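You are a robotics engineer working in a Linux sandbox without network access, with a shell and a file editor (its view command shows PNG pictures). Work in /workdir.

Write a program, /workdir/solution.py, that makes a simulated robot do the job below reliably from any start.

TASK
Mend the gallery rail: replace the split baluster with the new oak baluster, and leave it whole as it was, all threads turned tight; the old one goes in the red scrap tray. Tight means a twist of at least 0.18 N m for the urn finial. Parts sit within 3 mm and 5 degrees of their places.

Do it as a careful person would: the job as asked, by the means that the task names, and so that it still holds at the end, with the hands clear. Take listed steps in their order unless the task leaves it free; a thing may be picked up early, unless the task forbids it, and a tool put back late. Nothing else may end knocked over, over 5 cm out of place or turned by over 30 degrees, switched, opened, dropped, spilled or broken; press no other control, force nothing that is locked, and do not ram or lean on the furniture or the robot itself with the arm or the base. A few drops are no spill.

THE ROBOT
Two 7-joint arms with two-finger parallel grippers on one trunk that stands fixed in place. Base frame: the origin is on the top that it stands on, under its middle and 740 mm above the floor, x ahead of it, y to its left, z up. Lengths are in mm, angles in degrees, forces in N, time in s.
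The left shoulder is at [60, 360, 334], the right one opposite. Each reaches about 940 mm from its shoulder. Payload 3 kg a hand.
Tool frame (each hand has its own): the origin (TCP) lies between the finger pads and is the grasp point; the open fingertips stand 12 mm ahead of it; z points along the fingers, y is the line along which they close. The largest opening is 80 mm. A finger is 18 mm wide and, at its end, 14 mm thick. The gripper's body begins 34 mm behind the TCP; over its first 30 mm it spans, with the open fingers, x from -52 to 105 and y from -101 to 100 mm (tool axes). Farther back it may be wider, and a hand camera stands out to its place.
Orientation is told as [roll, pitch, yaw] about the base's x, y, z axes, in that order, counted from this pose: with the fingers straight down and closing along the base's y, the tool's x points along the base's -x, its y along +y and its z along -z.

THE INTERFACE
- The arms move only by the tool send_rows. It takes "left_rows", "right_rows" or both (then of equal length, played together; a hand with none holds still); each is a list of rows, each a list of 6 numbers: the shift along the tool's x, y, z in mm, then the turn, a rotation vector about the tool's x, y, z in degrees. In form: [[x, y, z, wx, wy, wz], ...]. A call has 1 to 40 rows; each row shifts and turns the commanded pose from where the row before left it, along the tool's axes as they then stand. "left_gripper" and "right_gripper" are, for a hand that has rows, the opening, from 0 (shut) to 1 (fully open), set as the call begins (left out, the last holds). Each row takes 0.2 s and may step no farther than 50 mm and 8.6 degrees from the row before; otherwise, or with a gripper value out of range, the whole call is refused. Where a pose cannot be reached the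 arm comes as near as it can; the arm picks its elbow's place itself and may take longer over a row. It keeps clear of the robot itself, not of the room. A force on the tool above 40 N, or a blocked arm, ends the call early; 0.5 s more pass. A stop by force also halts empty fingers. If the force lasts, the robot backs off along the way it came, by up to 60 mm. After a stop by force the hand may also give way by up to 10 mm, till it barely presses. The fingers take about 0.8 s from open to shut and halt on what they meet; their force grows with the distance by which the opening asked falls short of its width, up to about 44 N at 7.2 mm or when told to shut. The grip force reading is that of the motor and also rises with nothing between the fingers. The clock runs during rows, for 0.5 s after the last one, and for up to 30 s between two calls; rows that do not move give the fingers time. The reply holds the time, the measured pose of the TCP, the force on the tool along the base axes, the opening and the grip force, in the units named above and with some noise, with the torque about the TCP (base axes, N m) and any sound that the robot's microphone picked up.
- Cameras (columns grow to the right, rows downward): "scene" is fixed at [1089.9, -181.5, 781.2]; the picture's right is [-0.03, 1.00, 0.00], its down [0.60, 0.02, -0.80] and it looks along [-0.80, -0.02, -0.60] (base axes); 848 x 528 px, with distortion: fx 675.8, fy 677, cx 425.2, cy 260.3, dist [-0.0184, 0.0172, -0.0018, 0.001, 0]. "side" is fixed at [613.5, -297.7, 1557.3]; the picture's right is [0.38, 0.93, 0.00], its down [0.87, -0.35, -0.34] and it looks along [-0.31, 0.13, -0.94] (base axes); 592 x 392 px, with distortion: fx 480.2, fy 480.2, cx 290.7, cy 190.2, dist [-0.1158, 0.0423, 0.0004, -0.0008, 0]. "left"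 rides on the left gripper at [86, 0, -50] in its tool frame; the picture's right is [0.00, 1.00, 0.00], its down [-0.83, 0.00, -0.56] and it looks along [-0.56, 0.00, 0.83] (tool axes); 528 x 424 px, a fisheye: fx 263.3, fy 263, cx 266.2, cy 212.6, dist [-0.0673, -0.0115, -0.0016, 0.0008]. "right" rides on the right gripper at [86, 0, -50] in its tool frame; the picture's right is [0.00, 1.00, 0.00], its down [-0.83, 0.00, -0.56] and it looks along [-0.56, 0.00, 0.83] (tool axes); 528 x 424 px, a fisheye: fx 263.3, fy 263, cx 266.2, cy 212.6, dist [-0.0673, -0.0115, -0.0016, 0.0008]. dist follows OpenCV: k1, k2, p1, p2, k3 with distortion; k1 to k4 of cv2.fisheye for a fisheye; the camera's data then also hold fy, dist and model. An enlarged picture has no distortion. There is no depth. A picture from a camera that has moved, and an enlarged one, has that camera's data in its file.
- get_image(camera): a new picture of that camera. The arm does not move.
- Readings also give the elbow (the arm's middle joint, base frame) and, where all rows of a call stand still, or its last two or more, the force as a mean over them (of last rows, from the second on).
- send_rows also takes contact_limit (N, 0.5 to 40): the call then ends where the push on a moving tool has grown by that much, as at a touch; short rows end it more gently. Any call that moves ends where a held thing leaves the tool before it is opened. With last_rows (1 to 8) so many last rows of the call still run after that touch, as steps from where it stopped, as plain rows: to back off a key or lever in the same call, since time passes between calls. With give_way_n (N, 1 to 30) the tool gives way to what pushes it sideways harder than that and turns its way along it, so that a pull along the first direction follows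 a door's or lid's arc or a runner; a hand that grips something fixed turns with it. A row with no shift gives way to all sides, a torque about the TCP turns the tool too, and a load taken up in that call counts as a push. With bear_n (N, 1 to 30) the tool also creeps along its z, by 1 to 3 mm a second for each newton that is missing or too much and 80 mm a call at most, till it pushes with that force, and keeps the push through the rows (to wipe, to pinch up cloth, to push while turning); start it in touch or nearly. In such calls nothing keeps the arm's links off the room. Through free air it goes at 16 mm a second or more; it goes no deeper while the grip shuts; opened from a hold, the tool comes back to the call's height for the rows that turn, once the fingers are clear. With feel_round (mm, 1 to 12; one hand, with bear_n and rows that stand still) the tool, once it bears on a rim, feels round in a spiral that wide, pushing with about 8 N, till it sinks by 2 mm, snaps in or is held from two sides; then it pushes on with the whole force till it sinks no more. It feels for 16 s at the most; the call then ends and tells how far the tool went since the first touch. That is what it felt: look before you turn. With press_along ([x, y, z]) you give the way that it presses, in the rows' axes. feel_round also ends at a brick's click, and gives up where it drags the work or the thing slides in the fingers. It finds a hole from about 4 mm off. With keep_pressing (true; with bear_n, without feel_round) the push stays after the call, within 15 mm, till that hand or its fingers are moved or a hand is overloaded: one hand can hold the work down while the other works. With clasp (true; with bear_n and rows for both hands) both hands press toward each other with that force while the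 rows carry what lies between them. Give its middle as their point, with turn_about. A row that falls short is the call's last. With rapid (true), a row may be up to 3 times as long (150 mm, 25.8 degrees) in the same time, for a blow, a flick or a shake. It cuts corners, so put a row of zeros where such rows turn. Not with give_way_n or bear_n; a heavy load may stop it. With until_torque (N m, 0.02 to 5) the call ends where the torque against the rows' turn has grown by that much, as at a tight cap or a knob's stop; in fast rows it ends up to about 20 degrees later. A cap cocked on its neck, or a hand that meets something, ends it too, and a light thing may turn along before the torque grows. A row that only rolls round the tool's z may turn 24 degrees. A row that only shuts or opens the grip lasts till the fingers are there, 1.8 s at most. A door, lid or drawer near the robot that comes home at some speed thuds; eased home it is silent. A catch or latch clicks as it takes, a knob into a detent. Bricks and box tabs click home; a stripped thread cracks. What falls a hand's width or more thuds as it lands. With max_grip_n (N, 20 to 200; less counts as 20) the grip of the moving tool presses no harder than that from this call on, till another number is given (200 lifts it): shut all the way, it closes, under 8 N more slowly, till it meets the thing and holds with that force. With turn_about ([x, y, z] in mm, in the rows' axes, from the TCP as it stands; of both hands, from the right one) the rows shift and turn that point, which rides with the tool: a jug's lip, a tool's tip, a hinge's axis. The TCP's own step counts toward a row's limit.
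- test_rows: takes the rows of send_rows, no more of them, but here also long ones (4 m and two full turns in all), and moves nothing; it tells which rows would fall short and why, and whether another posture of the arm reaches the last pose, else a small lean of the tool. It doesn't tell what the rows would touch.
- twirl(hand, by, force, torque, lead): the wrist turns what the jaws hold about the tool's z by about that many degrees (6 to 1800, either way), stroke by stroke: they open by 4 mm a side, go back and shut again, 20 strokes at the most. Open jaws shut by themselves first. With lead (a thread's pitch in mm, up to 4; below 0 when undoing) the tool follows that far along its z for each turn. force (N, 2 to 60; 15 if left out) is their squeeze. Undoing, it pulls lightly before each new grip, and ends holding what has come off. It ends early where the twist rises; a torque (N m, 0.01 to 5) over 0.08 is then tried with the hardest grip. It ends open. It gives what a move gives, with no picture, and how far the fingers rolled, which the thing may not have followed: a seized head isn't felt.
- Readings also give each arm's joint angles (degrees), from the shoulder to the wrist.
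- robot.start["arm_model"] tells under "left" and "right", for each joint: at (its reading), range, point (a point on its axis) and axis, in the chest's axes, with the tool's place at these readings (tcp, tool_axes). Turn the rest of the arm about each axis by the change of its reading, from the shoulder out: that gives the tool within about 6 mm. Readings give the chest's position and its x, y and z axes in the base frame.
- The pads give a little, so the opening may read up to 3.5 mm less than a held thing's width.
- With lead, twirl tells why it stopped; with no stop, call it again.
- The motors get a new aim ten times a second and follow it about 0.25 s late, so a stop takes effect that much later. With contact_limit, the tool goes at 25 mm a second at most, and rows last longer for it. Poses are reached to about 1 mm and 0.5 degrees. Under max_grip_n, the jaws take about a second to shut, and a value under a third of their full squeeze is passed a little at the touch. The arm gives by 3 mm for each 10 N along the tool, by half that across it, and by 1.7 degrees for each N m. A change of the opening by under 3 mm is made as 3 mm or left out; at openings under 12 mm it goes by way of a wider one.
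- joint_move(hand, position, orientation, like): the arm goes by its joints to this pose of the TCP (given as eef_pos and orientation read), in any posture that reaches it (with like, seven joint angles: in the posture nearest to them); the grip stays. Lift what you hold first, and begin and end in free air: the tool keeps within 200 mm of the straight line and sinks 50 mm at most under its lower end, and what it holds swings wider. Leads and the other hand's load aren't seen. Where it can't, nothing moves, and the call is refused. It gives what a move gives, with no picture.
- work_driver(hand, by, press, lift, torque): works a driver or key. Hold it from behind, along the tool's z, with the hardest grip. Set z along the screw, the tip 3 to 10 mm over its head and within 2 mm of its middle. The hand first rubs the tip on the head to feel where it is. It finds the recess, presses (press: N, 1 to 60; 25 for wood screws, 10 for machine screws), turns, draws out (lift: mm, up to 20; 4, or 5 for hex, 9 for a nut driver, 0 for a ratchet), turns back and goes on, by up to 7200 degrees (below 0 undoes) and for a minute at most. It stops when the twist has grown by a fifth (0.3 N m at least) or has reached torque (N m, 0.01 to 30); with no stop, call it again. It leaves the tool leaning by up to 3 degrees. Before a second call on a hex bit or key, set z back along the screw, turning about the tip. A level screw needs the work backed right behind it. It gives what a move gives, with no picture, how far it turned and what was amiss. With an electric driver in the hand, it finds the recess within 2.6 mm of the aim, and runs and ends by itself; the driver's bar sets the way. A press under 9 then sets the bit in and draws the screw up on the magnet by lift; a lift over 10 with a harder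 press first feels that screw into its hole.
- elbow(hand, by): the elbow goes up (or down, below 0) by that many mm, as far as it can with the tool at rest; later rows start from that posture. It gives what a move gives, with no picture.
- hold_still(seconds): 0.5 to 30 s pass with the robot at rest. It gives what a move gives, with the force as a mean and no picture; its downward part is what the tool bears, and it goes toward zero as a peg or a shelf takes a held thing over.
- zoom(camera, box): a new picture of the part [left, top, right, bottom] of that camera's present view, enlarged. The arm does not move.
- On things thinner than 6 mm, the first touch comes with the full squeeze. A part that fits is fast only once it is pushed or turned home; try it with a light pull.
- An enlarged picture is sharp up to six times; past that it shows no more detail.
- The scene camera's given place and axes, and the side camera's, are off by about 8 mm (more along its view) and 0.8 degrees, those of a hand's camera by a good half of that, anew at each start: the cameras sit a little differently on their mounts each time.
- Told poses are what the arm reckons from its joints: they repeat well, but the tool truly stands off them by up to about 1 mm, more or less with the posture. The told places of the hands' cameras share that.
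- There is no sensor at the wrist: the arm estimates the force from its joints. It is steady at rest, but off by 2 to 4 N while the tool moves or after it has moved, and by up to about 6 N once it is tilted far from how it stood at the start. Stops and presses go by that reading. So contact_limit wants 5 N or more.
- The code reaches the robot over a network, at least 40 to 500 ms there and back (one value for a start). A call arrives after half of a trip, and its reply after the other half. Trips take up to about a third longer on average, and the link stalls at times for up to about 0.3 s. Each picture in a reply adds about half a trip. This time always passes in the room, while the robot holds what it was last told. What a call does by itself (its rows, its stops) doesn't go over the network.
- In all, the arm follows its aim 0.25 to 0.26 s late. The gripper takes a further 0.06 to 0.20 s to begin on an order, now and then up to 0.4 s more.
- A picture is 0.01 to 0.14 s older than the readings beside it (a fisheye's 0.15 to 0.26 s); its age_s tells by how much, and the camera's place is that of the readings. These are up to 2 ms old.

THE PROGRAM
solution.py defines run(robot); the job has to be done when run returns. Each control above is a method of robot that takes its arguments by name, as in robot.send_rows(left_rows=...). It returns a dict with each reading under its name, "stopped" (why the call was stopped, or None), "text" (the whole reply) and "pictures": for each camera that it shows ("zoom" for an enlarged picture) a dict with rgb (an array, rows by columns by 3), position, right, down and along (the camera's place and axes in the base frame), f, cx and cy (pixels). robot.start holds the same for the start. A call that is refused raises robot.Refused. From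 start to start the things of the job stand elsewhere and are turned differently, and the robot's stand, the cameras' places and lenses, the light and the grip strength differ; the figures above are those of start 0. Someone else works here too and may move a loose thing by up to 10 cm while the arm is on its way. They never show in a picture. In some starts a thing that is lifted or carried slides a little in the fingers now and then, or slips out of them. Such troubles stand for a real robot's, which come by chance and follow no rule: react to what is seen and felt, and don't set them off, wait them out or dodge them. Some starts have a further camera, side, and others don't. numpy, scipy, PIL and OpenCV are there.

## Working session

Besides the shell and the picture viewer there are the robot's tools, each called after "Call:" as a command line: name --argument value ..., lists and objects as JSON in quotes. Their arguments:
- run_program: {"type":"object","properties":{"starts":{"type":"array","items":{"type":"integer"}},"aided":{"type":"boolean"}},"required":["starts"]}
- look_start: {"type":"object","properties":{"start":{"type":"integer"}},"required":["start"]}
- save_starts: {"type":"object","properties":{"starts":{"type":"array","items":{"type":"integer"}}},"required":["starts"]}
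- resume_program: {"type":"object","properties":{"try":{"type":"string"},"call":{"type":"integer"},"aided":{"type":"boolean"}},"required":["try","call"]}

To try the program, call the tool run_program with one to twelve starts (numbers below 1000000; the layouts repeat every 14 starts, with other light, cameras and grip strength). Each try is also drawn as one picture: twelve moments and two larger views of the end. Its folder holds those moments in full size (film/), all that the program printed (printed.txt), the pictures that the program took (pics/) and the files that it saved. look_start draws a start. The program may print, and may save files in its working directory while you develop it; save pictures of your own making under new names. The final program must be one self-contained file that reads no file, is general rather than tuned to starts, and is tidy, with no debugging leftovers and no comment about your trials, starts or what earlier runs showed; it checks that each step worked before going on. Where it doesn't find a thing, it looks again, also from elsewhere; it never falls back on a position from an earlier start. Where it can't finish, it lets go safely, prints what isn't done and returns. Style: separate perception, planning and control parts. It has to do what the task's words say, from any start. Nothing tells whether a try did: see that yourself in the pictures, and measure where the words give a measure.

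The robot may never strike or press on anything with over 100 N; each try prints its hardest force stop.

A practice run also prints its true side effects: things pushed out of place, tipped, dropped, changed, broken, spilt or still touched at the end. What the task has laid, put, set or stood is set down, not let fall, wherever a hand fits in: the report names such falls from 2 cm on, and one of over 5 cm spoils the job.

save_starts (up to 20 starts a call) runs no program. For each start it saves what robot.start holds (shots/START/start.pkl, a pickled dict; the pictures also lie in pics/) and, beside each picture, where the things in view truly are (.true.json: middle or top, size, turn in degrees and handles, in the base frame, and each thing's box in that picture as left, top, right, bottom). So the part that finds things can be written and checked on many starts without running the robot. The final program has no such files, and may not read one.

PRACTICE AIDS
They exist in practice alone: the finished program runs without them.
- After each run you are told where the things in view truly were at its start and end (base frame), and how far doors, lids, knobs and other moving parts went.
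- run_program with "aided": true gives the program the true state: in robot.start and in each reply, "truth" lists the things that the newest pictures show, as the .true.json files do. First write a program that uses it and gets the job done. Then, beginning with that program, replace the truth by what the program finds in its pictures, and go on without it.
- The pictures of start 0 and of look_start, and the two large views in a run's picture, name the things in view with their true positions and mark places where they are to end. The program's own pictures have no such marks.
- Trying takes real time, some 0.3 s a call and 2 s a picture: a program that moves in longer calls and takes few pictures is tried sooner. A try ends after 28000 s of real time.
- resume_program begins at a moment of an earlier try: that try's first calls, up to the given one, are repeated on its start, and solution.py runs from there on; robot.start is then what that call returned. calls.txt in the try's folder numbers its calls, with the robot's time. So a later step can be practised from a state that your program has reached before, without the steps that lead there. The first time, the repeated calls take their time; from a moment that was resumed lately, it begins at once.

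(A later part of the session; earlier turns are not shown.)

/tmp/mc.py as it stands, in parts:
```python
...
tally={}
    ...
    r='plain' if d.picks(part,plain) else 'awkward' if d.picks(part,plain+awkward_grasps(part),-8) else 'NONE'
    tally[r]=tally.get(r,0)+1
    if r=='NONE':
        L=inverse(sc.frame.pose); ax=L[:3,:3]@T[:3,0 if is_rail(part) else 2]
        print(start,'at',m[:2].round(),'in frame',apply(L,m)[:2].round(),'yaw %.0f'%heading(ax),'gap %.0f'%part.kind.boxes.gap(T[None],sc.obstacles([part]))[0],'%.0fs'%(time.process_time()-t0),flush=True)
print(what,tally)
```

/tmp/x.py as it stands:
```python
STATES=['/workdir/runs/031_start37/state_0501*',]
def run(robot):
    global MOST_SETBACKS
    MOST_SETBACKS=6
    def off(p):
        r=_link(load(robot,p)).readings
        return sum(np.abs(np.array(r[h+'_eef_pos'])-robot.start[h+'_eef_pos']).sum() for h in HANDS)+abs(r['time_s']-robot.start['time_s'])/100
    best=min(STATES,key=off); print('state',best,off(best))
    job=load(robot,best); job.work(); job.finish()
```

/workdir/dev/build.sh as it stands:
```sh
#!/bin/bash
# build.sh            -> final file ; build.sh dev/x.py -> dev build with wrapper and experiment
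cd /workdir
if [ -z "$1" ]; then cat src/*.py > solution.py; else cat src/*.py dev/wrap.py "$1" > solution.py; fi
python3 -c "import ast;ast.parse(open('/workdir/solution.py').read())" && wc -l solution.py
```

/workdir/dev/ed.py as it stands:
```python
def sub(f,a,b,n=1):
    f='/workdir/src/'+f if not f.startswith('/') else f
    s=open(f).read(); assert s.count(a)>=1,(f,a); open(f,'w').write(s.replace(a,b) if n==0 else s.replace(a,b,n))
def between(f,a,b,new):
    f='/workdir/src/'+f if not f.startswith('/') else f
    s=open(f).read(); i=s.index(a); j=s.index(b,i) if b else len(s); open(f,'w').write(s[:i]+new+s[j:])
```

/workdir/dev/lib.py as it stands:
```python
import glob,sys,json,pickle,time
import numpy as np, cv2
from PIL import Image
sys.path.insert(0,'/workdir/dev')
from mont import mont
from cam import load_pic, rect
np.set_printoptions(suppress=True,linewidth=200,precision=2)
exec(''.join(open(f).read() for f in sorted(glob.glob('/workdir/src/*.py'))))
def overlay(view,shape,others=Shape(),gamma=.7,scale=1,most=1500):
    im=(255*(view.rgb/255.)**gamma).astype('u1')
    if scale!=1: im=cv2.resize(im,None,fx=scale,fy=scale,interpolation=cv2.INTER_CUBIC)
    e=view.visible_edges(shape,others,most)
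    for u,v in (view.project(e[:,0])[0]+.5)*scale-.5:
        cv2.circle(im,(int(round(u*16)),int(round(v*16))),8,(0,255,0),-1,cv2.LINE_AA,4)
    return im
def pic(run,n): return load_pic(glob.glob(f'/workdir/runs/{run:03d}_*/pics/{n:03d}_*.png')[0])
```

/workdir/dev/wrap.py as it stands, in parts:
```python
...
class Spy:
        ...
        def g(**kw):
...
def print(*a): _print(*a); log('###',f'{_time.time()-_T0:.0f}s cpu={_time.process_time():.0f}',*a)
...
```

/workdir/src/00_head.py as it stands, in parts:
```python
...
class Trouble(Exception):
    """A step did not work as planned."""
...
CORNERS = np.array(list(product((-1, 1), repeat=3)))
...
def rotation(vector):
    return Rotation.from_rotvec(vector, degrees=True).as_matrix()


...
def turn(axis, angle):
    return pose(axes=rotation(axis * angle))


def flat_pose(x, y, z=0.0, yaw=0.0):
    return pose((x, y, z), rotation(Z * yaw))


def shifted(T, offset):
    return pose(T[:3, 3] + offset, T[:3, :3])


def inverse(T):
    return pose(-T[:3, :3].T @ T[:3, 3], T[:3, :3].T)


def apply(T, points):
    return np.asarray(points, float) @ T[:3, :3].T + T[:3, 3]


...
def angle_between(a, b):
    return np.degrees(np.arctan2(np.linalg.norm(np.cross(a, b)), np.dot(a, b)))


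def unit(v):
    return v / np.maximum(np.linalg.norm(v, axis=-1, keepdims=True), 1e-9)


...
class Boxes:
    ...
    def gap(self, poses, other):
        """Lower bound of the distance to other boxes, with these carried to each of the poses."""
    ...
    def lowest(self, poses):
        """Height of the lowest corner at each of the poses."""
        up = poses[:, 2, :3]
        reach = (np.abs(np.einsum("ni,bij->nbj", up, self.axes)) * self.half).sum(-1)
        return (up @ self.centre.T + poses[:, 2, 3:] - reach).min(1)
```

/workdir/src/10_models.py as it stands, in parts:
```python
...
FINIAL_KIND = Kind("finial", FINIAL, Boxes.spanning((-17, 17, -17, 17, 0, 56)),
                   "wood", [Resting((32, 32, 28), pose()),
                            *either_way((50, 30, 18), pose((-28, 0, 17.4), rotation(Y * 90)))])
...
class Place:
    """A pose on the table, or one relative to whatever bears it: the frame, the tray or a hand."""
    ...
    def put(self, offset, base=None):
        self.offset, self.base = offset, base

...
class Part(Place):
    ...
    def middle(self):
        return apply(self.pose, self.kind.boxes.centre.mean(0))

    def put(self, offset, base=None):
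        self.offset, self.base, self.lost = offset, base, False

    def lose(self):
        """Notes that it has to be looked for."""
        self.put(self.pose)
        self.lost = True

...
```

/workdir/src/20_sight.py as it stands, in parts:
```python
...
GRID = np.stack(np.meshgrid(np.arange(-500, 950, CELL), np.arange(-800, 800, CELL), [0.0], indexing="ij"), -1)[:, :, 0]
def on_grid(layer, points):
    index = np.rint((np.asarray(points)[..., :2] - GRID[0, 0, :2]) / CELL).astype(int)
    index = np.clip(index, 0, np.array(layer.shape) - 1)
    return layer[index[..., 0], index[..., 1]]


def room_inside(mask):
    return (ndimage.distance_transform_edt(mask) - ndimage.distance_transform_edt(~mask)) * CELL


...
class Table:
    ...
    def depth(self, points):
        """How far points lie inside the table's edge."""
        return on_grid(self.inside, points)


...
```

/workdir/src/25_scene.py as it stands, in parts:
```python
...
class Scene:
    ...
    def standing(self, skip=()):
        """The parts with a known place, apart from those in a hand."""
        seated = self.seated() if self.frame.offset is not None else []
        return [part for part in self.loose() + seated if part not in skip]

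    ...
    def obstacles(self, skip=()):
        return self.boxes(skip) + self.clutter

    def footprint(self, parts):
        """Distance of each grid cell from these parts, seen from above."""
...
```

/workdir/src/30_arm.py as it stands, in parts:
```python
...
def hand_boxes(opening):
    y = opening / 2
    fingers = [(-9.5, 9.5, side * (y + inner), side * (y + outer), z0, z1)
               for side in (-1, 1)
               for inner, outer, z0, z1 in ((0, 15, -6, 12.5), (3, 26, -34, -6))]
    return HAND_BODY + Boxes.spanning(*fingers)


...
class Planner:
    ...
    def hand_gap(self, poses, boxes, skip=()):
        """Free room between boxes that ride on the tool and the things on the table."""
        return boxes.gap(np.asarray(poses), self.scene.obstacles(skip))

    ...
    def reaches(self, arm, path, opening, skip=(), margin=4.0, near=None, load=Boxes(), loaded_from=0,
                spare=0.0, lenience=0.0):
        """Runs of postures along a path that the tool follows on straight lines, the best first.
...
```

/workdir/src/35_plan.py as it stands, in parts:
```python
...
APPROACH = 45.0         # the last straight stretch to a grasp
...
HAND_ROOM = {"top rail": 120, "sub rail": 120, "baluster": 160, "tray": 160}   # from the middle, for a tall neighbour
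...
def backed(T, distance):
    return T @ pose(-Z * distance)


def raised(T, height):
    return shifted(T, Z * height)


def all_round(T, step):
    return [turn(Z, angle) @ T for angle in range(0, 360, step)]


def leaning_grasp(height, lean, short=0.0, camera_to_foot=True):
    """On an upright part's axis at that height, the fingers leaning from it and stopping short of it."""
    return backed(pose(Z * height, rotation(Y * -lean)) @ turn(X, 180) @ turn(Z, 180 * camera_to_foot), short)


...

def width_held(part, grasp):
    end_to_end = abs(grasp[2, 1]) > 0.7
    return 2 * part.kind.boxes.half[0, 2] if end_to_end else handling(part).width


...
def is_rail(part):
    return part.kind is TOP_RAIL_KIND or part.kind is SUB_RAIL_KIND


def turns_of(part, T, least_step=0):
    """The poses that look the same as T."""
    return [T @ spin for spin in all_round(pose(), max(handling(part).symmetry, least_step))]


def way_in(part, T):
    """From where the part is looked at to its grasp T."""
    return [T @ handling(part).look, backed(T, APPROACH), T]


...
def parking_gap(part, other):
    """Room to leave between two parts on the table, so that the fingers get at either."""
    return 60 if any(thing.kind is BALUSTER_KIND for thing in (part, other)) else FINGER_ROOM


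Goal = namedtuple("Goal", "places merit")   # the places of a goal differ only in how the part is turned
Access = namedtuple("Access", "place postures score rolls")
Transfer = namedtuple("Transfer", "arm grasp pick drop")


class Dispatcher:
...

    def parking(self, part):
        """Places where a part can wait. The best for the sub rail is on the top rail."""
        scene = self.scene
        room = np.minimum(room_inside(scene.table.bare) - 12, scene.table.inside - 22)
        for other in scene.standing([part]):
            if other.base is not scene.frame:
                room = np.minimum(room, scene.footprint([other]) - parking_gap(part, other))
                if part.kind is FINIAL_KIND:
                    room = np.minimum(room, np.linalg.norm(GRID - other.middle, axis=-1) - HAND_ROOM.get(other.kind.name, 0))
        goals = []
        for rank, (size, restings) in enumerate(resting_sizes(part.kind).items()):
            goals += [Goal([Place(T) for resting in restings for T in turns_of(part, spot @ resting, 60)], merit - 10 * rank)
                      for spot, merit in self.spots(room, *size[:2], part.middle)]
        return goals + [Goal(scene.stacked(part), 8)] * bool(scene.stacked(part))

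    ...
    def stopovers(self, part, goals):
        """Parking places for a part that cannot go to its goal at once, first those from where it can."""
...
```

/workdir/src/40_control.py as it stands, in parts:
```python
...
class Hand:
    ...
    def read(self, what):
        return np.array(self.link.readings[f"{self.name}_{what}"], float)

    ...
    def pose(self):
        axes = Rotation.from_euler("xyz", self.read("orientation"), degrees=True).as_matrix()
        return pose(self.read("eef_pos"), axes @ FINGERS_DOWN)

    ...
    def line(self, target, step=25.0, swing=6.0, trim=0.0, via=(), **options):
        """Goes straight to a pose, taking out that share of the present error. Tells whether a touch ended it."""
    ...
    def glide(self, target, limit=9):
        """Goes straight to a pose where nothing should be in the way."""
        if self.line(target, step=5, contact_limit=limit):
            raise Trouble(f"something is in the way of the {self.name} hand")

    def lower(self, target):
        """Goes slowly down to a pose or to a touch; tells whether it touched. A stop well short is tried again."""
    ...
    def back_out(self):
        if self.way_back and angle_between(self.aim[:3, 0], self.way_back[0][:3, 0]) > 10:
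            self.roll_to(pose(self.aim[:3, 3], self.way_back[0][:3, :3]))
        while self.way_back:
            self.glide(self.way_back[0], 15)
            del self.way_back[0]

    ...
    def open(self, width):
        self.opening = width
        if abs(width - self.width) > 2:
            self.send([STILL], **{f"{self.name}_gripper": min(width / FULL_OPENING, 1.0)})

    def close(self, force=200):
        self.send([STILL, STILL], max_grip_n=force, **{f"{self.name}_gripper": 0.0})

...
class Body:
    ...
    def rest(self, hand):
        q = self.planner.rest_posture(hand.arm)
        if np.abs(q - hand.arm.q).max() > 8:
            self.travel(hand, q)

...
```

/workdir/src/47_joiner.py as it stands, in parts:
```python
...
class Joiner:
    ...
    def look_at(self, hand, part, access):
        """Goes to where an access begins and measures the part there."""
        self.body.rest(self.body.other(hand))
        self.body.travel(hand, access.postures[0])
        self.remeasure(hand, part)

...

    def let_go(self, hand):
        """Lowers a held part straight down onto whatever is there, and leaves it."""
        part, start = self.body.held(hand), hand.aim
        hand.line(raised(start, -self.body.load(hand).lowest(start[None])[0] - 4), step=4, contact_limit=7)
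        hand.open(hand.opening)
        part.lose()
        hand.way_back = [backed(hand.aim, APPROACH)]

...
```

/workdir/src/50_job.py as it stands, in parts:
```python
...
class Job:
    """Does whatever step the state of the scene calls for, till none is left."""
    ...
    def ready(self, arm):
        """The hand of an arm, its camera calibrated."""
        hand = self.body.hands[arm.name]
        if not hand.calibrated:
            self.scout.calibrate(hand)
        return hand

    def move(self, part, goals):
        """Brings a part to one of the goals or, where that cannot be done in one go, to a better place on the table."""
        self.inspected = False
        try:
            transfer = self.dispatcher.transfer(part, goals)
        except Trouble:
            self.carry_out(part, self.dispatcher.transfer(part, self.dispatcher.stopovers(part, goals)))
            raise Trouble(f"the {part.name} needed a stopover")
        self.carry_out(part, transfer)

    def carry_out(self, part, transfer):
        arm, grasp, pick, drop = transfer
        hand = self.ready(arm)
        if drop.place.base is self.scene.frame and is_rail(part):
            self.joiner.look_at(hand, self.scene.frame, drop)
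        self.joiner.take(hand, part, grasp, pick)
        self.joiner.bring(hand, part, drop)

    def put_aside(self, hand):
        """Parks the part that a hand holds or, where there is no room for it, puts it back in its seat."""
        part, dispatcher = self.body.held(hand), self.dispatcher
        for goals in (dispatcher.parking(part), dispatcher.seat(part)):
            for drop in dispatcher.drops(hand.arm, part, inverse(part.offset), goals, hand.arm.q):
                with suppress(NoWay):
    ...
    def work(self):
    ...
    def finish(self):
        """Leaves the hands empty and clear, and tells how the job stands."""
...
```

```bash
cd /workdir/dev; cat > /tmp/e.py <<'E'
from ed import *
f='35_plan.py'
sub(f,'''Transfer = namedtuple("Transfer", "arm grasp pick drop")
''','''Transfer = namedtuple("Transfer", "arm grasp pick drop")
Drag = namedtuple("Drag", "arm grasp opening pick way")
''')
between(f,'    def parking(self, part):','        goals = []\n','''    def free_room(self, part):
        """For each grid cell, how far it lies inside the room where a part may be left."""
        scene = self.scene
        room = np.minimum(room_inside(scene.table.bare) - 12, scene.table.inside - 22)
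        for other in scene.standing([part]):
            if other.base is not scene.frame:
                room = np.minimum(room, scene.footprint([other]) - parking_gap(part, other))
                if part.kind is FINIAL_KIND:
                    room = np.minimum(room, np.linalg.norm(GRID - other.middle, axis=-1) - HAND_ROOM.get(other.kind.name, 0))
        return room

    def parking(self, part):
        """Places where a part can wait. The best for the sub rail is on the top rail."""
        scene, room = self.scene, self.free_room(part)
''')
sub(f,'''def width_held(''','''def dragging_poses(part, bearing):
    """Tool poses for dragging a lying part along a bearing: a pinch round a finial, else the shut tips on its top."""
    for lean, camera_to_foot in product((0, 25, 45), (True, False)):
        T = turn(Z, bearing) @ leaning_grasp(0, -lean, 0, camera_to_foot)
        if part.kind is FINIAL_KIND:
            yield backed(shifted(T, part.middle), 7)
            continue
        tips = Z * (part.middle[2] + 12 * np.cos(np.radians(lean)) + 9 * np.sin(np.radians(lean)))
        for along in (0, -140, 140) if is_rail(part) else (-19, -51, 51):
            point = part.middle + along * part.pose[:3, 0 if is_rail(part) else 2]
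            yield shifted(T, point + tips - rotation(Z * bearing) @ X * 4)


def width_held(''')
open('/workdir/src/35_plan.py','a').write('''
    def drag(self, part):
        """The best way to drag a part out into the open from where it cannot be picked up."""
        scene, boxes, room, found = self.scene, part.kind.boxes, self.free_room(part), []
        opening = 68 if part.kind is FINIAL_KIND else 0
        for bearing, length in product(range(0, 360, 20), (60, 110)):
            way = rotation(Z * bearing) @ X * length
            poses = np.array([shifted(part.pose, way * share) for share in np.linspace(0, 1, 12)])
            gaps = boxes.gap(poses, scene.obstacles([part]))
            before, after = (on_grid(room, apply(T, boxes.centre[-1] + boxes.half[-1] * CORNERS)).mean() for T in poses[[0, -1]])
            if gaps.min() < min(gaps[0], 5) - 1 or after < before + 10 or scene.table.depth(part.middle + way) < 60:
                continue
            for arm, T in product(self.planner.arms.values(), dragging_poses(part, bearing)):
                path = way_in(part, T) + [shifted(T, way), backed(shifted(T, way), APPROACH)]
                for postures, score in self.planner.reaches(arm, path, opening, [part], 2.5, spare=-8)[:1]:
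                    pick = Access(part, postures, score + min(after, 40) / 20, None)
                    found.append(Drag(arm, inverse(part.pose) @ T, opening, pick, way))
        if not found:
            raise Trouble(f"no way to get at the {part.name}")
        return max(found, key=lambda drag: drag.pick.score + self.planner.random.uniform())
''')
f='47_joiner.py'
sub(f,'''    def let_go(self''','''    def drag(self, hand, part, drag):
        """Drags a part along the table. It has to be looked for afterwards."""
        hand.open(drag.opening)
        self.look_at(hand, part, drag.pick)
        _, near, T = way_in(part, part.pose @ drag.grasp)
        hand.line(near, trim=0.6)
        hand.way_back = [near]
        if drag.opening:
            hand.glide(T)
            hand.close(20)
        else:
            hand.glide(raised(T, 8))
            hand.lower(raised(T, -4))
        part.put(shifted(part.pose, drag.way))
        part.lose()
        hand.line(shifted(hand.aim, drag.way), step=5, contact_limit=20)
        hand.open(drag.opening)
        hand.way_back = [backed(hand.aim, APPROACH)]
        hand.back_out()

    def let_go(self''')
f='50_job.py'
between(f,'        try:\n            transfer = self.dispatcher.transfer(part, goals)','    def carry_out','''        try:
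            transfer = self.dispatcher.transfer(part, goals)
        except Trouble:
            self.shift(part, goals)
            raise Trouble(f"the {part.name} needed a stopover")
        self.carry_out(part, transfer)

    def shift(self, part, goals):
        """Carries a part to a better place on the table or, where it cannot be picked up, drags it into the open."""
        try:
            transfer = self.dispatcher.transfer(part, self.dispatcher.stopovers(part, goals))
        except Trouble:
            if part.base:
                raise
            drag = self.dispatcher.drag(part)
            return self.joiner.drag(self.ready(drag.arm), part, drag)
        self.carry_out(part, transfer)

''')
E
PYTHONPATH=. python3 /tmp/e.py; python3 - <<'E'
s=open('/tmp/mc.py').read()
s=s.replace("    tally[r]=","""    if r=='NONE':
        try: g=d.drag(part); r='drag'; print('  drag',g.arm.name,g.way.round(),'z',(part.pose@g.grasp)[:3,2].round(1),'%.1f %.0fs'%(g.pick.score,time.process_time()-t0)) if trial<12 else 0
        except Trouble: pass
    tally[r]=""")
open('/tmp/mc.py','w').write(s)
E
(OMP_NUM_THREADS=1 PYTHONPATH=.:$PYTHONPATH timeout 560 python3 /tmp/mc.py finial 0 70 > /tmp/o1 2>&1 &  OMP_NUM_THREADS=1 PYTHONPATH=.:$PYTHONPATH timeout 560 python3 /tmp/mc.py baluster 0 30 > /tmp/o2 2>&1; wait); cat /tmp/o1 /tmp/o2
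```

```text
44 at [ 161. -245.] in frame [-142.   99.] yaw 83 gap 35 4s
45 at [102.  90.] in frame [200.  64.] yaw -23 gap 10 2s
  drag left [60.  0.  0.] z [-0.4 -0.  -0.9] 0.9 2s
39 at [251. 253.] in frame [315. -20.] yaw 56 gap 8 1s
47 at [371.  68.] in frame [ 230. -126.] yaw -41 gap 9 1s
41 at [383. 145.] in frame [329.  10.] yaw -130 gap 2 1s
30 at [107. 125.] in frame [226.  31.] yaw -69 gap 6 1s
29 at [ 85. -19.] in frame [-9. 95.] yaw -167 gap 38 6s
30 at [ 294. -113.] in frame [-59. -70.] yaw 110 gap 4 1s
44 at [102. -34.] in frame [77. 87.] yaw -19 gap 28 3s
33 at [285.  35.] in frame [152. -73.] yaw 140 gap 8 1s
39 at [129. -32.] in frame [19. 72.] yaw 127 gap 5 1s
45 at [181. 138.] in frame [246. -16.] yaw 45 gap 15 1s
36 at [423. 164.] in frame [241.  11.] yaw -155 gap 8 1s
finial {'awkward': 14, 'plain': 40, 'NONE': 13, 'drag': 3}
46 at [282. 180.] in frame [292.  14.] yaw -33 gap 3 1s
32 at [  4. -31.] in frame [-33. 144.] yaw 142 gap 11 7s
33 at [-11.  55.] in frame [ -3. 179.] yaw -73 gap 28 12s
47 at [ 63. 236.] in frame [188. 223.] yaw 131 gap 39 33s
38 at [ 179. -238.] in frame [ -91. -136.] yaw 90 gap 6 10s
45 at [240. -95.] in frame [ 13. -71.] yaw -160 gap 6 1s
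44 at [  8. 126.] in frame [259. 124.] yaw 74 gap 32 26s
33 at [130. 229.] in frame [221. 165.] yaw -22 gap 0 19s
47 at [141.  79.] in frame [105.  68.] yaw 171 gap 14 1s
48 at [ 24. 121.] in frame [-21. 197.] yaw 82 gap 35 1s
baluster {'plain': 16, 'awkward': 1, 'NONE': 10, 'drag': 3}
```

```bash
cd /workdir/dev; cat >> st.py <<'E'
def why_drag(d,part):
    sc,boxes,room,P=d.scene,part.kind.boxes,d.free_room(part),d.planner; opening=68 if part.kind is FINIAL_KIND else 0; c=[0,0,0]; best=(-99,); br=-99
    for bearing,length in product(range(0,360,20),(60,110)):
        way=rotation(Z*bearing)@X*length; poses=np.array([shifted(part.pose,way*s) for s in np.linspace(0,1,12)]); gaps=boxes.gap(poses,sc.obstacles([part]))
        before,after=(on_grid(room,apply(T,boxes.centre[-1]+boxes.half[-1]*CORNERS)).mean() for T in poses[[0,-1]])
        if gaps.min()<min(gaps[0],5)-1: c[0]+=1; continue
        if after<before+10: c[1]+=1; continue
        c[2]+=1
        for T in dragging_poses(part,bearing):
            path=way_in(part,T)+[shifted(T,way),backed(shifted(T,way),APPROACH)]
            h=P.hand_gap(path,hand_boxes(opening),[part]); best=max(best,(round(h.min()),int(h.argmin()),round(angle_between(T[:3,2],-Z)),round(hand_boxes(opening).lowest(np.array(path)).min(),1)))
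    return f'blocked/nogain/ok {c} hand(gap,at,lean,low) {best}'
E
sed -i "s/'%.0fs'%(time.process_time()-t0),flush=True)$/why_drag(d,part),flush=True)/" /tmp/mc.py; sed -i 's/; tally\[r\]/XX/' /tmp/mc.py; (OMP_NUM_THREADS=1 PYTHONPATH=.:$PYTHONPATH timeout 560 python3 /tmp/mc.py finial 0 70 > /tmp/o1 2>&1 &  OMP_NUM_THREADS=1 PYTHONPATH=.:$PYTHONPATH timeout 560 python3 /tmp/mc.py baluster 0 30 > /tmp/o2 2>&1; wait); cat /tmp/o1 /tmp/o2 | sed 's/np.float64//'
```

```text
44 at [ 161. -245.] in frame [-142.   99.] yaw 83 gap 35 blocked/nogain/ok [13, 16, 7] hand(gap,at,lean,low) (39, 2, 45, (-27.1))
45 at [102.  90.] in frame [200.  64.] yaw -23 gap 10 blocked/nogain/ok [16, 9, 11] hand(gap,at,lean,low) (20, 2, 45, (-27.1))
  drag left [60.  0.  0.] z [-0.4 -0.  -0.9] 0.9 2s
39 at [251. 253.] in frame [315. -20.] yaw 56 gap 8 blocked/nogain/ok [34, 2, 0] hand(gap,at,lean,low) (-99,)
47 at [371.  68.] in frame [ 230. -126.] yaw -41 gap 9 blocked/nogain/ok [31, 0, 5] hand(gap,at,lean,low) (0, 2, 0, (11.9))
41 at [383. 145.] in frame [329.  10.] yaw -130 gap 2 blocked/nogain/ok [34, 2, 0] hand(gap,at,lean,low) (-99,)
30 at [107. 125.] in frame [226.  31.] yaw -69 gap 6 blocked/nogain/ok [21, 3, 12] hand(gap,at,lean,low) (7, 2, 25, (8.4))
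29 at [ 85. -19.] in frame [-9. 95.] yaw -167 gap 38 blocked/nogain/ok [13, 14, 9] hand(gap,at,lean,low) (46, 2, 45, (-27.1))
30 at [ 294. -113.] in frame [-59. -70.] yaw 110 gap 4 blocked/nogain/ok [30, 0, 6] hand(gap,at,lean,low) (-23, 2, 45, (6.8))
44 at [102. -34.] in frame [77. 87.] yaw -19 gap 28 blocked/nogain/ok [14, 15, 7] hand(gap,at,lean,low) (25, 2, 45, (-27.1))
33 at [285.  35.] in frame [152. -73.] yaw 140 gap 8 blocked/nogain/ok [25, 9, 2] hand(gap,at,lean,low) (-23, 2, 45, (6.8))
39 at [129. -32.] in frame [19. 72.] yaw 127 gap 5 blocked/nogain/ok [20, 8, 8] hand(gap,at,lean,low) (1, 2, 45, (6.8))
45 at [181. 138.] in frame [246. -16.] yaw 45 gap 15 blocked/nogain/ok [31, 1, 4] hand(gap,at,lean,low) (-24, 2, 45, (6.8))
36 at [423. 164.] in frame [241.  11.] yaw -155 gap 8 blocked/nogain/ok [29, 1, 6] hand(gap,at,lean,low) (-5, 2, 25, (8.4))
finial {'awkward': 14, 'plain': 40, 'NONE': 13, 'drag': 3}
46 at [282. 180.] in frame [292.  14.] yaw -33 gap 3 blocked/nogain/ok [34, 2, 0] hand(gap,at,lean,low) (-99,)
32 at [  4. -31.] in frame [-33. 144.] yaw 142 gap 11 blocked/nogain/ok [22, 12, 2] hand(gap,at,lean,low) (29, 1, 45, (21.3))
33 at [-11.  55.] in frame [ -3. 179.] yaw -73 gap 28 blocked/nogain/ok [13, 15, 8] hand(gap,at,lean,low) (16, 3, 0, (21.5))
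47 at [ 63. 236.] in frame [188. 223.] yaw 131 gap 39 blocked/nogain/ok [14, 16, 6] hand(gap,at,lean,low) (76, 0, 45, (21.3))
38 at [ 179. -238.] in frame [ -91. -136.] yaw 90 gap 6 blocked/nogain/ok [24, 2, 10] hand(gap,at,lean,low) (14, 2, 0, (21.5))
45 at [240. -95.] in frame [ 13. -71.] yaw -160 gap 6 blocked/nogain/ok [31, 1, 4] hand(gap,at,lean,low) (-10, 2, 45, (21.3))
44 at [  8. 126.] in frame [259. 124.] yaw 74 gap 32 blocked/nogain/ok [17, 8, 11] hand(gap,at,lean,low) (43, 2, 25, (21.3))
33 at [130. 229.] in frame [221. 165.] yaw -22 gap 0 blocked/nogain/ok [18, 6, 12] hand(gap,at,lean,low) (57, 4, 45, (21.3))
47 at [141.  79.] in frame [105.  68.] yaw 171 gap 14 blocked/nogain/ok [33, 3, 0] hand(gap,at,lean,low) (-99,)
48 at [ 24. 121.] in frame [-21. 197.] yaw 82 gap 35 blocked/nogain/ok [16, 20, 0] hand(gap,at,lean,low) (-99,)
baluster {'plain': 16, 'awkward': 1, 'NONE': 10, 'drag': 3}
```

```bash
cd /workdir/dev; cat > /tmp/e.py <<'E'
from ed import *
f='35_plan.py'
between(f,'def dragging_poses(','def width_held(','''def dragging_poses(part):
    """Tool poses for dragging a lying part: a pinch round a finial, else the shut tips on its top."""
    for lean, camera_to_foot in product((0, 20, 35, 50), (True, False)):
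        for T in all_round(leaning_grasp(0, lean, 0, camera_to_foot), 15 if part.kind is FINIAL_KIND else 30):
            if part.kind is FINIAL_KIND:
                yield backed(shifted(T, part.middle), 8)
                continue
            tips = Z * (part.middle[2] + 12 * np.cos(np.radians(lean)) + 9 * np.sin(np.radians(lean)))
            for along in (0, -140, 140) if is_rail(part) else (-19, -51, 51):
                yield shifted(T, part.middle + tips + along * part.pose[:3, 0 if is_rail(part) else 2])


''')
between(f,'    def drag(self, part):',None,'''    def ways_into_the_open(self, part):
        """Free shifts of a part along the table that give it more room, each with its merit, the best first."""
        boxes, room, found = part.kind.boxes, self.free_room(part), []
        corners = apply(part.pose, boxes.centre[-1] + boxes.half[-1] * CORNERS)
        for bearing, length in product(range(0, 360, 15), (40, 80, 140, 200)):
            way = rotation(Z * bearing) @ X * length
            gaps = boxes.gap(np.array([shifted(part.pose, step) for step in np.linspace(0, way, 20)]), self.scene.obstacles([part]))
            before, after = on_grid(room, corners).mean(), on_grid(room, corners + way).mean()
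            if gaps.min() > min(gaps[0], 3) - 2 and after > before + 8 and self.scene.table.depth(corners + way).min() > 40:
                found.append((way, min(after, 30) / 20 - length / 200))
        return sorted(found, key=lambda option: -option[1])

    def drag(self, part):
        """A good way to drag a part out from where it cannot be picked up."""
        opening, found = 66 if part.kind is FINIAL_KIND else 0, []

        def reach(arm, path):
            return self.planner.reaches(arm, path, opening, [part], 2.0, spare=-8)[:1]

        holds = [(score, arm, T) for arm, T in product(self.planner.arms.values(), dragging_poses(part))
                 for _, score in reach(arm, way_in(part, T))]
        for way, merit in self.ways_into_the_open(part):
            for _, arm, T in sorted(holds, key=lambda hold: -hold[0])[:12]:
                T = T if opening else shifted(T, -4 * unit(way))
                found += [Drag(arm, inverse(part.pose) @ T, opening, Access(part, postures, score + merit, None), way)
                          for postures, score in reach(arm, way_in(part, T) + [shifted(T, way), backed(shifted(T, way), APPROACH)])]
            if len(found) > 20:
                break
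        if not found:
            raise Trouble(f"no way to get at the {part.name}")
        return max(found, key=lambda drag: drag.pick.score + self.planner.random.uniform())
''')
between('/workdir/dev/st.py','def why_drag',None,'''def why_drag(d,part):
    P=d.planner; opening=66 if part.kind is FINIAL_KIND else 0; H=[T for T in dragging_poses(part) if hand_boxes(opening).lowest(np.array(way_in(part,T))).min()>.5]
    g=[P.hand_gap(way_in(part,T),hand_boxes(opening),[part]).min() for T in H]
    return f'ways {len(d.ways_into_the_open(part))} hand {max(g):.0f} n={sum(x>2 for x in g)} holds {sum(bool(P.reaches(a,way_in(part,T),opening,[part],2.0,spare=-8)) for a in P.arms.values() for T,x in zip(H,g) if x>2)}'
''')
E
PYTHONPATH=. python3 /tmp/e.py; (OMP_NUM_THREADS=1 PYTHONPATH=.:$PYTHONPATH timeout 570 python3 /tmp/mc.py finial 0 70 > /tmp/o1 2>&1 &  OMP_NUM_THREADS=1 PYTHONPATH=.:$PYTHONPATH timeout 570 python3 /tmp/mc.py baluster 0 24 > /tmp/o2 2>&1; wait); cat /tmp/o1 /tmp/o2 | sed 's/np.float64//'
```

```text
44 at [ 161. -245.] in frame [-142.   99.] yaw 83 gap 35 ways 23 hand 45 n=32 holds 0
45 at [102.  90.] in frame [200.  64.] yaw -23 gap 10 ways 32 hand 11 n=11 holds 0
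  drag right [40.  0.  0.] z [-0.8  0.  -0.6] 0.4 7s
39 at [251. 253.] in frame [315. -20.] yaw 56 gap 8 ways 4 hand 2 n=0 holds 0
41 at [383. 145.] in frame [329.  10.] yaw -130 gap 2 ways 0 hand 1 n=0 holds 0
29 at [ 85. -19.] in frame [-9. 95.] yaw -167 gap 38 ways 26 hand 44 n=27 holds 0
30 at [ 294. -113.] in frame [-59. -70.] yaw 110 gap 4 ways 6 hand 1 n=0 holds 0
44 at [102. -34.] in frame [77. 87.] yaw -19 gap 28 ways 32 hand 40 n=20 holds 0
39 at [129. -32.] in frame [19. 72.] yaw 127 gap 5 ways 27 hand 14 n=3 holds 0
45 at [181. 138.] in frame [246. -16.] yaw 45 gap 15 ways 15 hand 6 n=1 holds 1
36 at [423. 164.] in frame [241.  11.] yaw -155 gap 8 ways 20 hand -0 n=0 holds 0
finial {'awkward': 14, 'plain': 40, 'NONE': 10, 'drag': 6}
46 at [282. 180.] in frame [292.  14.] yaw -33 gap 3 ways 1 hand 17 n=91 holds 144
32 at [  4. -31.] in frame [-33. 144.] yaw 142 gap 11 ways 7 hand 45 n=56 holds 0
33 at [-11.  55.] in frame [ -3. 179.] yaw -73 gap 28 ways 18 hand 31 n=76 holds 0
  drag right [-39. -10.   0.] z [-0.4  0.7 -0.6] -0.6 48s
  drag left [-20. -35.   0.] z [-0.2 -0.3 -0.9] -2.4 21s
47 at [141.  79.] in frame [105.  68.] yaw 171 gap 14 ways 2 hand 22 n=19 holds 1
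baluster {'plain': 14, 'awkward': 1, 'NONE': 4, 'drag': 5}
```

```bash
cd /workdir; sed -n 70,140p dev/wrap.py; cat > dev/x12.py <<'E'
def scenario(job,part,yaw,gap):
    sc,d=job.scene,job.dispatcher; rest=part.kind.restings[-1]; half={'finial':27,'baluster':11}.get(part.kind.name,26)
    for side in sorted((1,-1),key=lambda s:-(sc.frame.pose[:3,1]*s)[0]):
      for x in (0,-60,60,-120,120):
        spot=sc.frame.pose@flat_pose(x,side*(34+half+gap+95),0,yaw); spot[2,3]=0
        if part.kind.boxes.gap((spot@rest.pose)[None],sc.obstacles([part]))[0]<25: continue
        try: t=d.transfer(part,[Goal([Place(T) for r in part.kind.restings if r.size==rest.size for T in turns_of(part,spot@r.pose,60)],0)])
        except Trouble: continue
        print('SCENARIO',part.name,x,side); job.carry_out(part,t)
        for far in (95,80,60):
            d.ways_into_the_open=lambda part:[(-side*far*sc.frame.pose[:3,1]*[1,1,0],0)]
            try: g=d.drag(part)
            except Trouble: continue
            finally: del d.ways_into_the_open
            print('  shove',far); job.joiner.drag(job.ready(g.arm),part,g); return
        return
def run(robot):
    global MOST_SETBACKS
    MOST_SETBACKS=16
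    job=Job(Spy(robot)); sc=job.scene; todo={'fit the new baluster':(0,6),'fit the top rail':(0,8),'fit the finial':(45,4)}
    old=Job.next_step
    def nxt(self):
        s=old(self)
        if s and s[0] in todo:
            a=todo.pop(s[0]); part={'fit the new baluster':sc.new,'fit the top rail':sc.top_rail,'fit the finial':sc.finials[0]}[s[0]]
            return ('scenario',lambda:scenario(self,part,*a))
        return s
    Job.next_step=nxt
    job.work(); job.finish()
E
dev/build.sh dev/x12.py
```

```text
    path=glob.glob(pattern)[0]
    class U(_pickle.Unpickler):
        def persistent_load(s,k): return globals()[k]
    job=U(open(path,'rb')).load(); _link(job).robot=Spy(robot,int(_os.path.basename(path).split('_')[1]))
    if not isinstance(job.setbacks,list): job.setbacks=[]
    return job
def print(*a): _print(*a); log('###',f'{_time.time()-_T0:.0f}s cpu={_time.process_time():.0f}',*a)
_next_step=Job.next_step
def _ns(job):
    step=_next_step(job)
    if job.scene.split is not None:
        save(job,'explored' if not getattr(job,'_ex',0) else (step[0] if step else 'done').replace(' ','-')); job._ex=1
    return step
Job.next_step=_ns
_transfer=Dispatcher.transfer
def _tr(s,part,goals):
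    t0=_time.process_time(); t=_transfer(s,part,goals); P=t.drop.place.pose
    log(f'   PLAN {part.name} {t.arm.name} scores {t.pick.score:.1f} {t.drop.score:.1f} to {apply(P,part.kind.boxes.centre.mean(0))} yaw {heading(level_with(part,P)[:3,0]):.0f} cpu {_time.process_time()-t0:.0f}'); return t
Dispatcher.transfer=_tr
_mh=Scout.measure_held
def _m(s,hand,part):
    o=part.offset; _mh(s,hand,part); g=min(handling(part).grasps,key=lambda g:np.abs(untwist(part.offset@g)).sum())
    log('   HELD',part.name,'change',untwist(part.offset@inverse(o)),'vs nominal',untwist(part.offset@g),'at',part.pose[:3,3])
Scout.measure_held=_m
_taped=Scout.taped
def _tp(s,part,views):
    r=_taped(s,part,views); log('   TAPE',round(r,2)); return r
Scout.taped=_tp
2541 solution.py
```

```bash
cd /workdir; wc -l src/*.py; ls dev; ls runs | tail -12; cat dev/build.sh; cat dev/x12.py; cat dev/x9.py
```

```text
   160 src/00_head.py
   214 src/10_models.py
   304 src/20_sight.py
   117 src/25_scene.py
   328 src/30_arm.py
   306 src/35_plan.py
   257 src/40_control.py
   310 src/45_scout.py
   252 src/47_joiner.py
   167 src/50_job.py
  2415 total
__pycache__
base.py
build.sh
bundle.py
cam.py
dry.py
e1.py
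e2.py
e3.py
e4.py
e5.py
ed.py
fake.py
have.json
kin.py
lib.py
log.sh
mont.py
o1.py
o2.py
o3.py
o4.py
o5.py
res.sh
sl.sh
st.py
t1.py
t10.py
t11.py
t12.py
t13.py
t14.py
t15.py
t16.py
t17.py
t18.py
t19.py
t2.py
t21.py
t22.py
t23.py
t24.py
t25.py
t26.py
t27.py
t28.py
t29.py
t3.py
t30.py
t31.py
t32.py
t33.py
t34.py
t4.py
t40.py
t41.py
t5.py
t6.py
t7.py
t8.py
t9.py
tours.py
view
wrap.py
x1.py
x10.py
x12.py
x2.py
x3.py
x4.py
x5.py
x6.py
x7.py
x8.py
x9.py
031_start40
031_start41
032_start39
033_start37
034_start37
035_start42
035_start43
035_start44
035_start45
035_start46
035_start47
035_start48
#!/bin/bash
# build.sh            -> final file ; build.sh dev/x.py -> dev build with wrapper and experiment
cd /workdir
if [ -z "$1" ]; then cat src/*.py > solution.py; else cat src/*.py dev/wrap.py "$1" > solution.py; fi
python3 -c "import ast;ast.parse(open('/workdir/solution.py').read())" && wc -l solution.py
def scenario(job,part,yaw,gap):
    sc,d=job.scene,job.dispatcher; rest=part.kind.restings[-1]; half={'finial':27,'baluster':11}.get(part.kind.name,26)
    for side in sorted((1,-1),key=lambda s:-(sc.frame.pose[:3,1]*s)[0]):
      for x in (0,-60,60,-120,120):
        spot=sc.frame.pose@flat_pose(x,side*(34+half+gap+95),0,yaw); spot[2,3]=0
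        if part.kind.boxes.gap((spot@rest.pose)[None],sc.obstacles([part]))[0]<25: continue
        try: t=d.transfer(part,[Goal([Place(T) for r in part.kind.restings if r.size==rest.size for T in turns_of(part,spot@r.pose,60)],0)])
        except Trouble: continue
        print('SCENARIO',part.name,x,side); job.carry_out(part,t)
        for far in (95,80,60):
            d.ways_into_the_open=lambda part:[(-side*far*sc.frame.pose[:3,1]*[1,1,0],0)]
            try: g=d.drag(part)
            except Trouble: continue
            finally: del d.ways_into_the_open
            print('  shove',far); job.joiner.drag(job.ready(g.arm),part,g); return
        return
def run(robot):
    global MOST_SETBACKS
    MOST_SETBACKS=16
    job=Job(Spy(robot)); sc=job.scene; todo={'fit the new baluster':(0,6),'fit the top rail':(0,8),'fit the finial':(45,4)}
    old=Job.next_step
    def nxt(self):
        s=old(self)
        if s and s[0] in todo:
            a=todo.pop(s[0]); part={'fit the new baluster':sc.new,'fit the top rail':sc.top_rail,'fit the finial':sc.finials[0]}[s[0]]
            return ('scenario',lambda:scenario(self,part,*a))
        return s
    Job.next_step=nxt
    job.work(); job.finish()
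def run(robot):
    global MOST_SETBACKS
    MOST_SETBACKS=12
    job=Job(Spy(robot)); job.work(); job.finish()
```

```bash
cd /workdir; cat src/50_job.py
```

```text
# =============================================================================
# The job
# =============================================================================

MOST_SETBACKS, MOST_IN_A_ROW = 25, 7


class Job:
    """Does whatever step the state of the scene calls for, till none is left."""

    def __init__(self, robot):
        hands = Link(robot).hands
        self.scene = Scene([hand.arm.foot for hand in hands.values()])
        self.body = Body(hands, self.scene)
        self.dispatcher = Dispatcher(self.body.planner)
        self.scout = Scout(self.body)
        self.joiner = Joiner(self.body, self.scout)
        self.inspected = False
        self.setbacks = []

    def due_steps(self):
        """The steps that can come next, each as its name and a function that does it, the first choice first."""
        scene, body, dispatcher, split = self.scene, self.body, self.dispatcher, self.scene.split
        if split is None:
            return [("find the parts", lambda: self.scout.explore(body.hands[HANDS[len(self.setbacks) % 2]]))]
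        for hand in body.hands.values():
            if body.held(hand):
                return [(f"put the {body.held(hand).name} aside", lambda: self.put_aside(hand))]
        for part in scene.parts:
            if part.lost:
                return [(f"find the {part.name}", lambda: self.scout.search(part))]
        missing = sorted((part for part in scene.loose() if part.seat is not None and part is not split),
                         key=lambda part: part.seat[2, 3])
        wrong = [part for part in scene.seated() if part.astray or part is split]
        lowest = min((part.seat[2, 3] for part in wrong + missing), default=np.inf)
        in_the_way = wrong + [part for part in scene.seated() if part.seat[2, 3] > lowest]
        top = max(in_the_way, key=lambda part: part.seat[2, 3], default=None)
        slack = [part for part in scene.finials if part.base is scene.frame and not part.tight]
        scrap = [(f"scrap the {split.name}", lambda: self.move(split, dispatcher.scrap_places()))] * (not scene.in_tray(split))
        if top is split:
            return scrap
        if top:
            return [(f"take off the {top.name}", lambda: self.move(top, dispatcher.parking_with_room_left(top)))]
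        if slack:
            return scrap + [("tighten the finial", lambda: self.retighten(slack[0]))]
        if missing:
            return scrap + [(f"fit the {missing[0].name}", lambda: self.move(missing[0], dispatcher.seat(missing[0])))]
        return scrap or [("check the result", self.inspect)] * (not self.inspected)

    def next_step(self):
        """The step to take now, or None when all is done. One that keeps failing lets another go first."""
        return min(self.due_steps(), key=lambda step: self.setbacks.count(step[0]) // 2, default=None)

    def ready(self, arm):
        """The hand of an arm, its camera calibrated."""
        hand = self.body.hands[arm.name]
        if not hand.calibrated:
            self.scout.calibrate(hand)
        return hand

    def move(self, part, goals):
        """Brings a part to one of the goals or, where that cannot be done in one go, to a better place on the table."""
        self.inspected = False
        try:
            transfer = self.dispatcher.transfer(part, goals)
        except Trouble:
            self.shift(part, goals)
            raise Trouble(f"the {part.name} needed a stopover")
        self.carry_out(part, transfer)

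    def shift(self, part, goals):
        """Carries a part to a better place on the table or, where it cannot be picked up, drags it into the open."""
        try:
            transfer = self.dispatcher.transfer(part, self.dispatcher.stopovers(part, goals))
        except Trouble:
            if part.base:
                raise
            drag = self.dispatcher.drag(part)
            return self.joiner.drag(self.ready(drag.arm), part, drag)
        self.carry_out(part, transfer)

    def carry_out(self, part, transfer):
        arm, grasp, pick, drop = transfer
        hand = self.ready(arm)
        if drop.place.base is self.scene.frame and is_rail(part):
            self.joiner.look_at(hand, self.scene.frame, drop)
        self.joiner.take(hand, part, grasp, pick)
        self.joiner.bring(hand, part, drop)

    def put_aside(self, hand):
        """Parks the part that a hand holds or, where there is no room for it, puts it back in its seat."""
        part, dispatcher = self.body.held(hand), self.dispatcher
        for goals in (dispatcher.parking(part), dispatcher.seat(part)):
            for drop in dispatcher.drops(hand.arm, part, inverse(part.offset), goals, hand.arm.q):
                with suppress(NoWay):
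                    return self.joiner.bring(hand, part, drop)
        raise Trouble(f"no place for the {part.name}")

    def retighten(self, part):
        for arm, grasp, pick in self.dispatcher.picks(part, handling(part).grasps):
            return self.joiner.retighten(self.ready(arm), part, grasp, pick)
        raise Trouble("no way to get at the finial")

    def inspect(self):
        self.scout.inspect()
        self.inspected = True

    def recover(self):
        """Brings both hands into free air after a step has gone wrong."""
        for hand in self.body.hands.values():
            part = self.body.held(hand)
            if part and not hand.grips(part):
                part.lose()
            with suppress(Trouble):
                if not self.body.held(hand):
                    hand.open(hand.opening)
                hand.back_out()
            hand.way_back = []

    def work(self):
        streak = 0
        while len(self.setbacks) < MOST_SETBACKS and streak < MOST_IN_A_ROW:
            step = self.next_step()
            if step is None:
                return
            try:
                print(f"Step: {step[0]}")
                step[1]()
                streak = 0
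            except Trouble as trouble:
                print(f"Setback: {trouble}")
                self.setbacks.append(step[0])
                streak += 1
                self.recover()

    def open_points(self):
        """All that is not done."""
        scene = self.scene
        if scene.split is None:
            return ["not all parts found"]
        points = [f"{part.name} not in its place" for part in scene.parts
                  if part.seat is not None and part is not scene.split and (part.base is not scene.frame or part.astray)]
        points += ["finial not tight" for part in scene.finials if not part.tight]
        points += ["split baluster not in the tray"] * (not scene.in_tray(scene.split))
        return points or ["result not checked"] * (not self.inspected)

    def finish(self):
        """Leaves the hands empty and clear, and tells how the job stands."""
        for hand in self.body.hands.values():
            for attempt in (self.put_aside, self.joiner.let_go):
                if self.body.held(hand):
                    with suppress(Trouble):
                        attempt(hand)
                    self.recover()
        for hand in self.body.hands.values():
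            with suppress(Trouble):
                self.body.rest(hand)
        points = self.open_points()
        print(f"Not done: {'; '.join(points)}." if points else "The gallery rail is mended.")


def run(robot):
    job = Job(robot)
    job.work()
    job.finish()
```

```bash
cd /workdir/dev; (time OMP_NUM_THREADS=1 python3 dry.py 0 1 2 3 4 5 6) > /tmp/dry_a.txt 2>&1 & (time OMP_NUM_THREADS=1 python3 dry.py 7 8 9 10 11 12 13) > /tmp/dry_b.txt 2>&1; wait; tail -n 40 /tmp/dry_a.txt | cut -c1-200; tail -n 40 /tmp/dry_b.txt | cut -c1-200
```

```text
Still running in the background as job /tmp/bash_jobs.1000/cc4a987df2ba (pid 10255).
```

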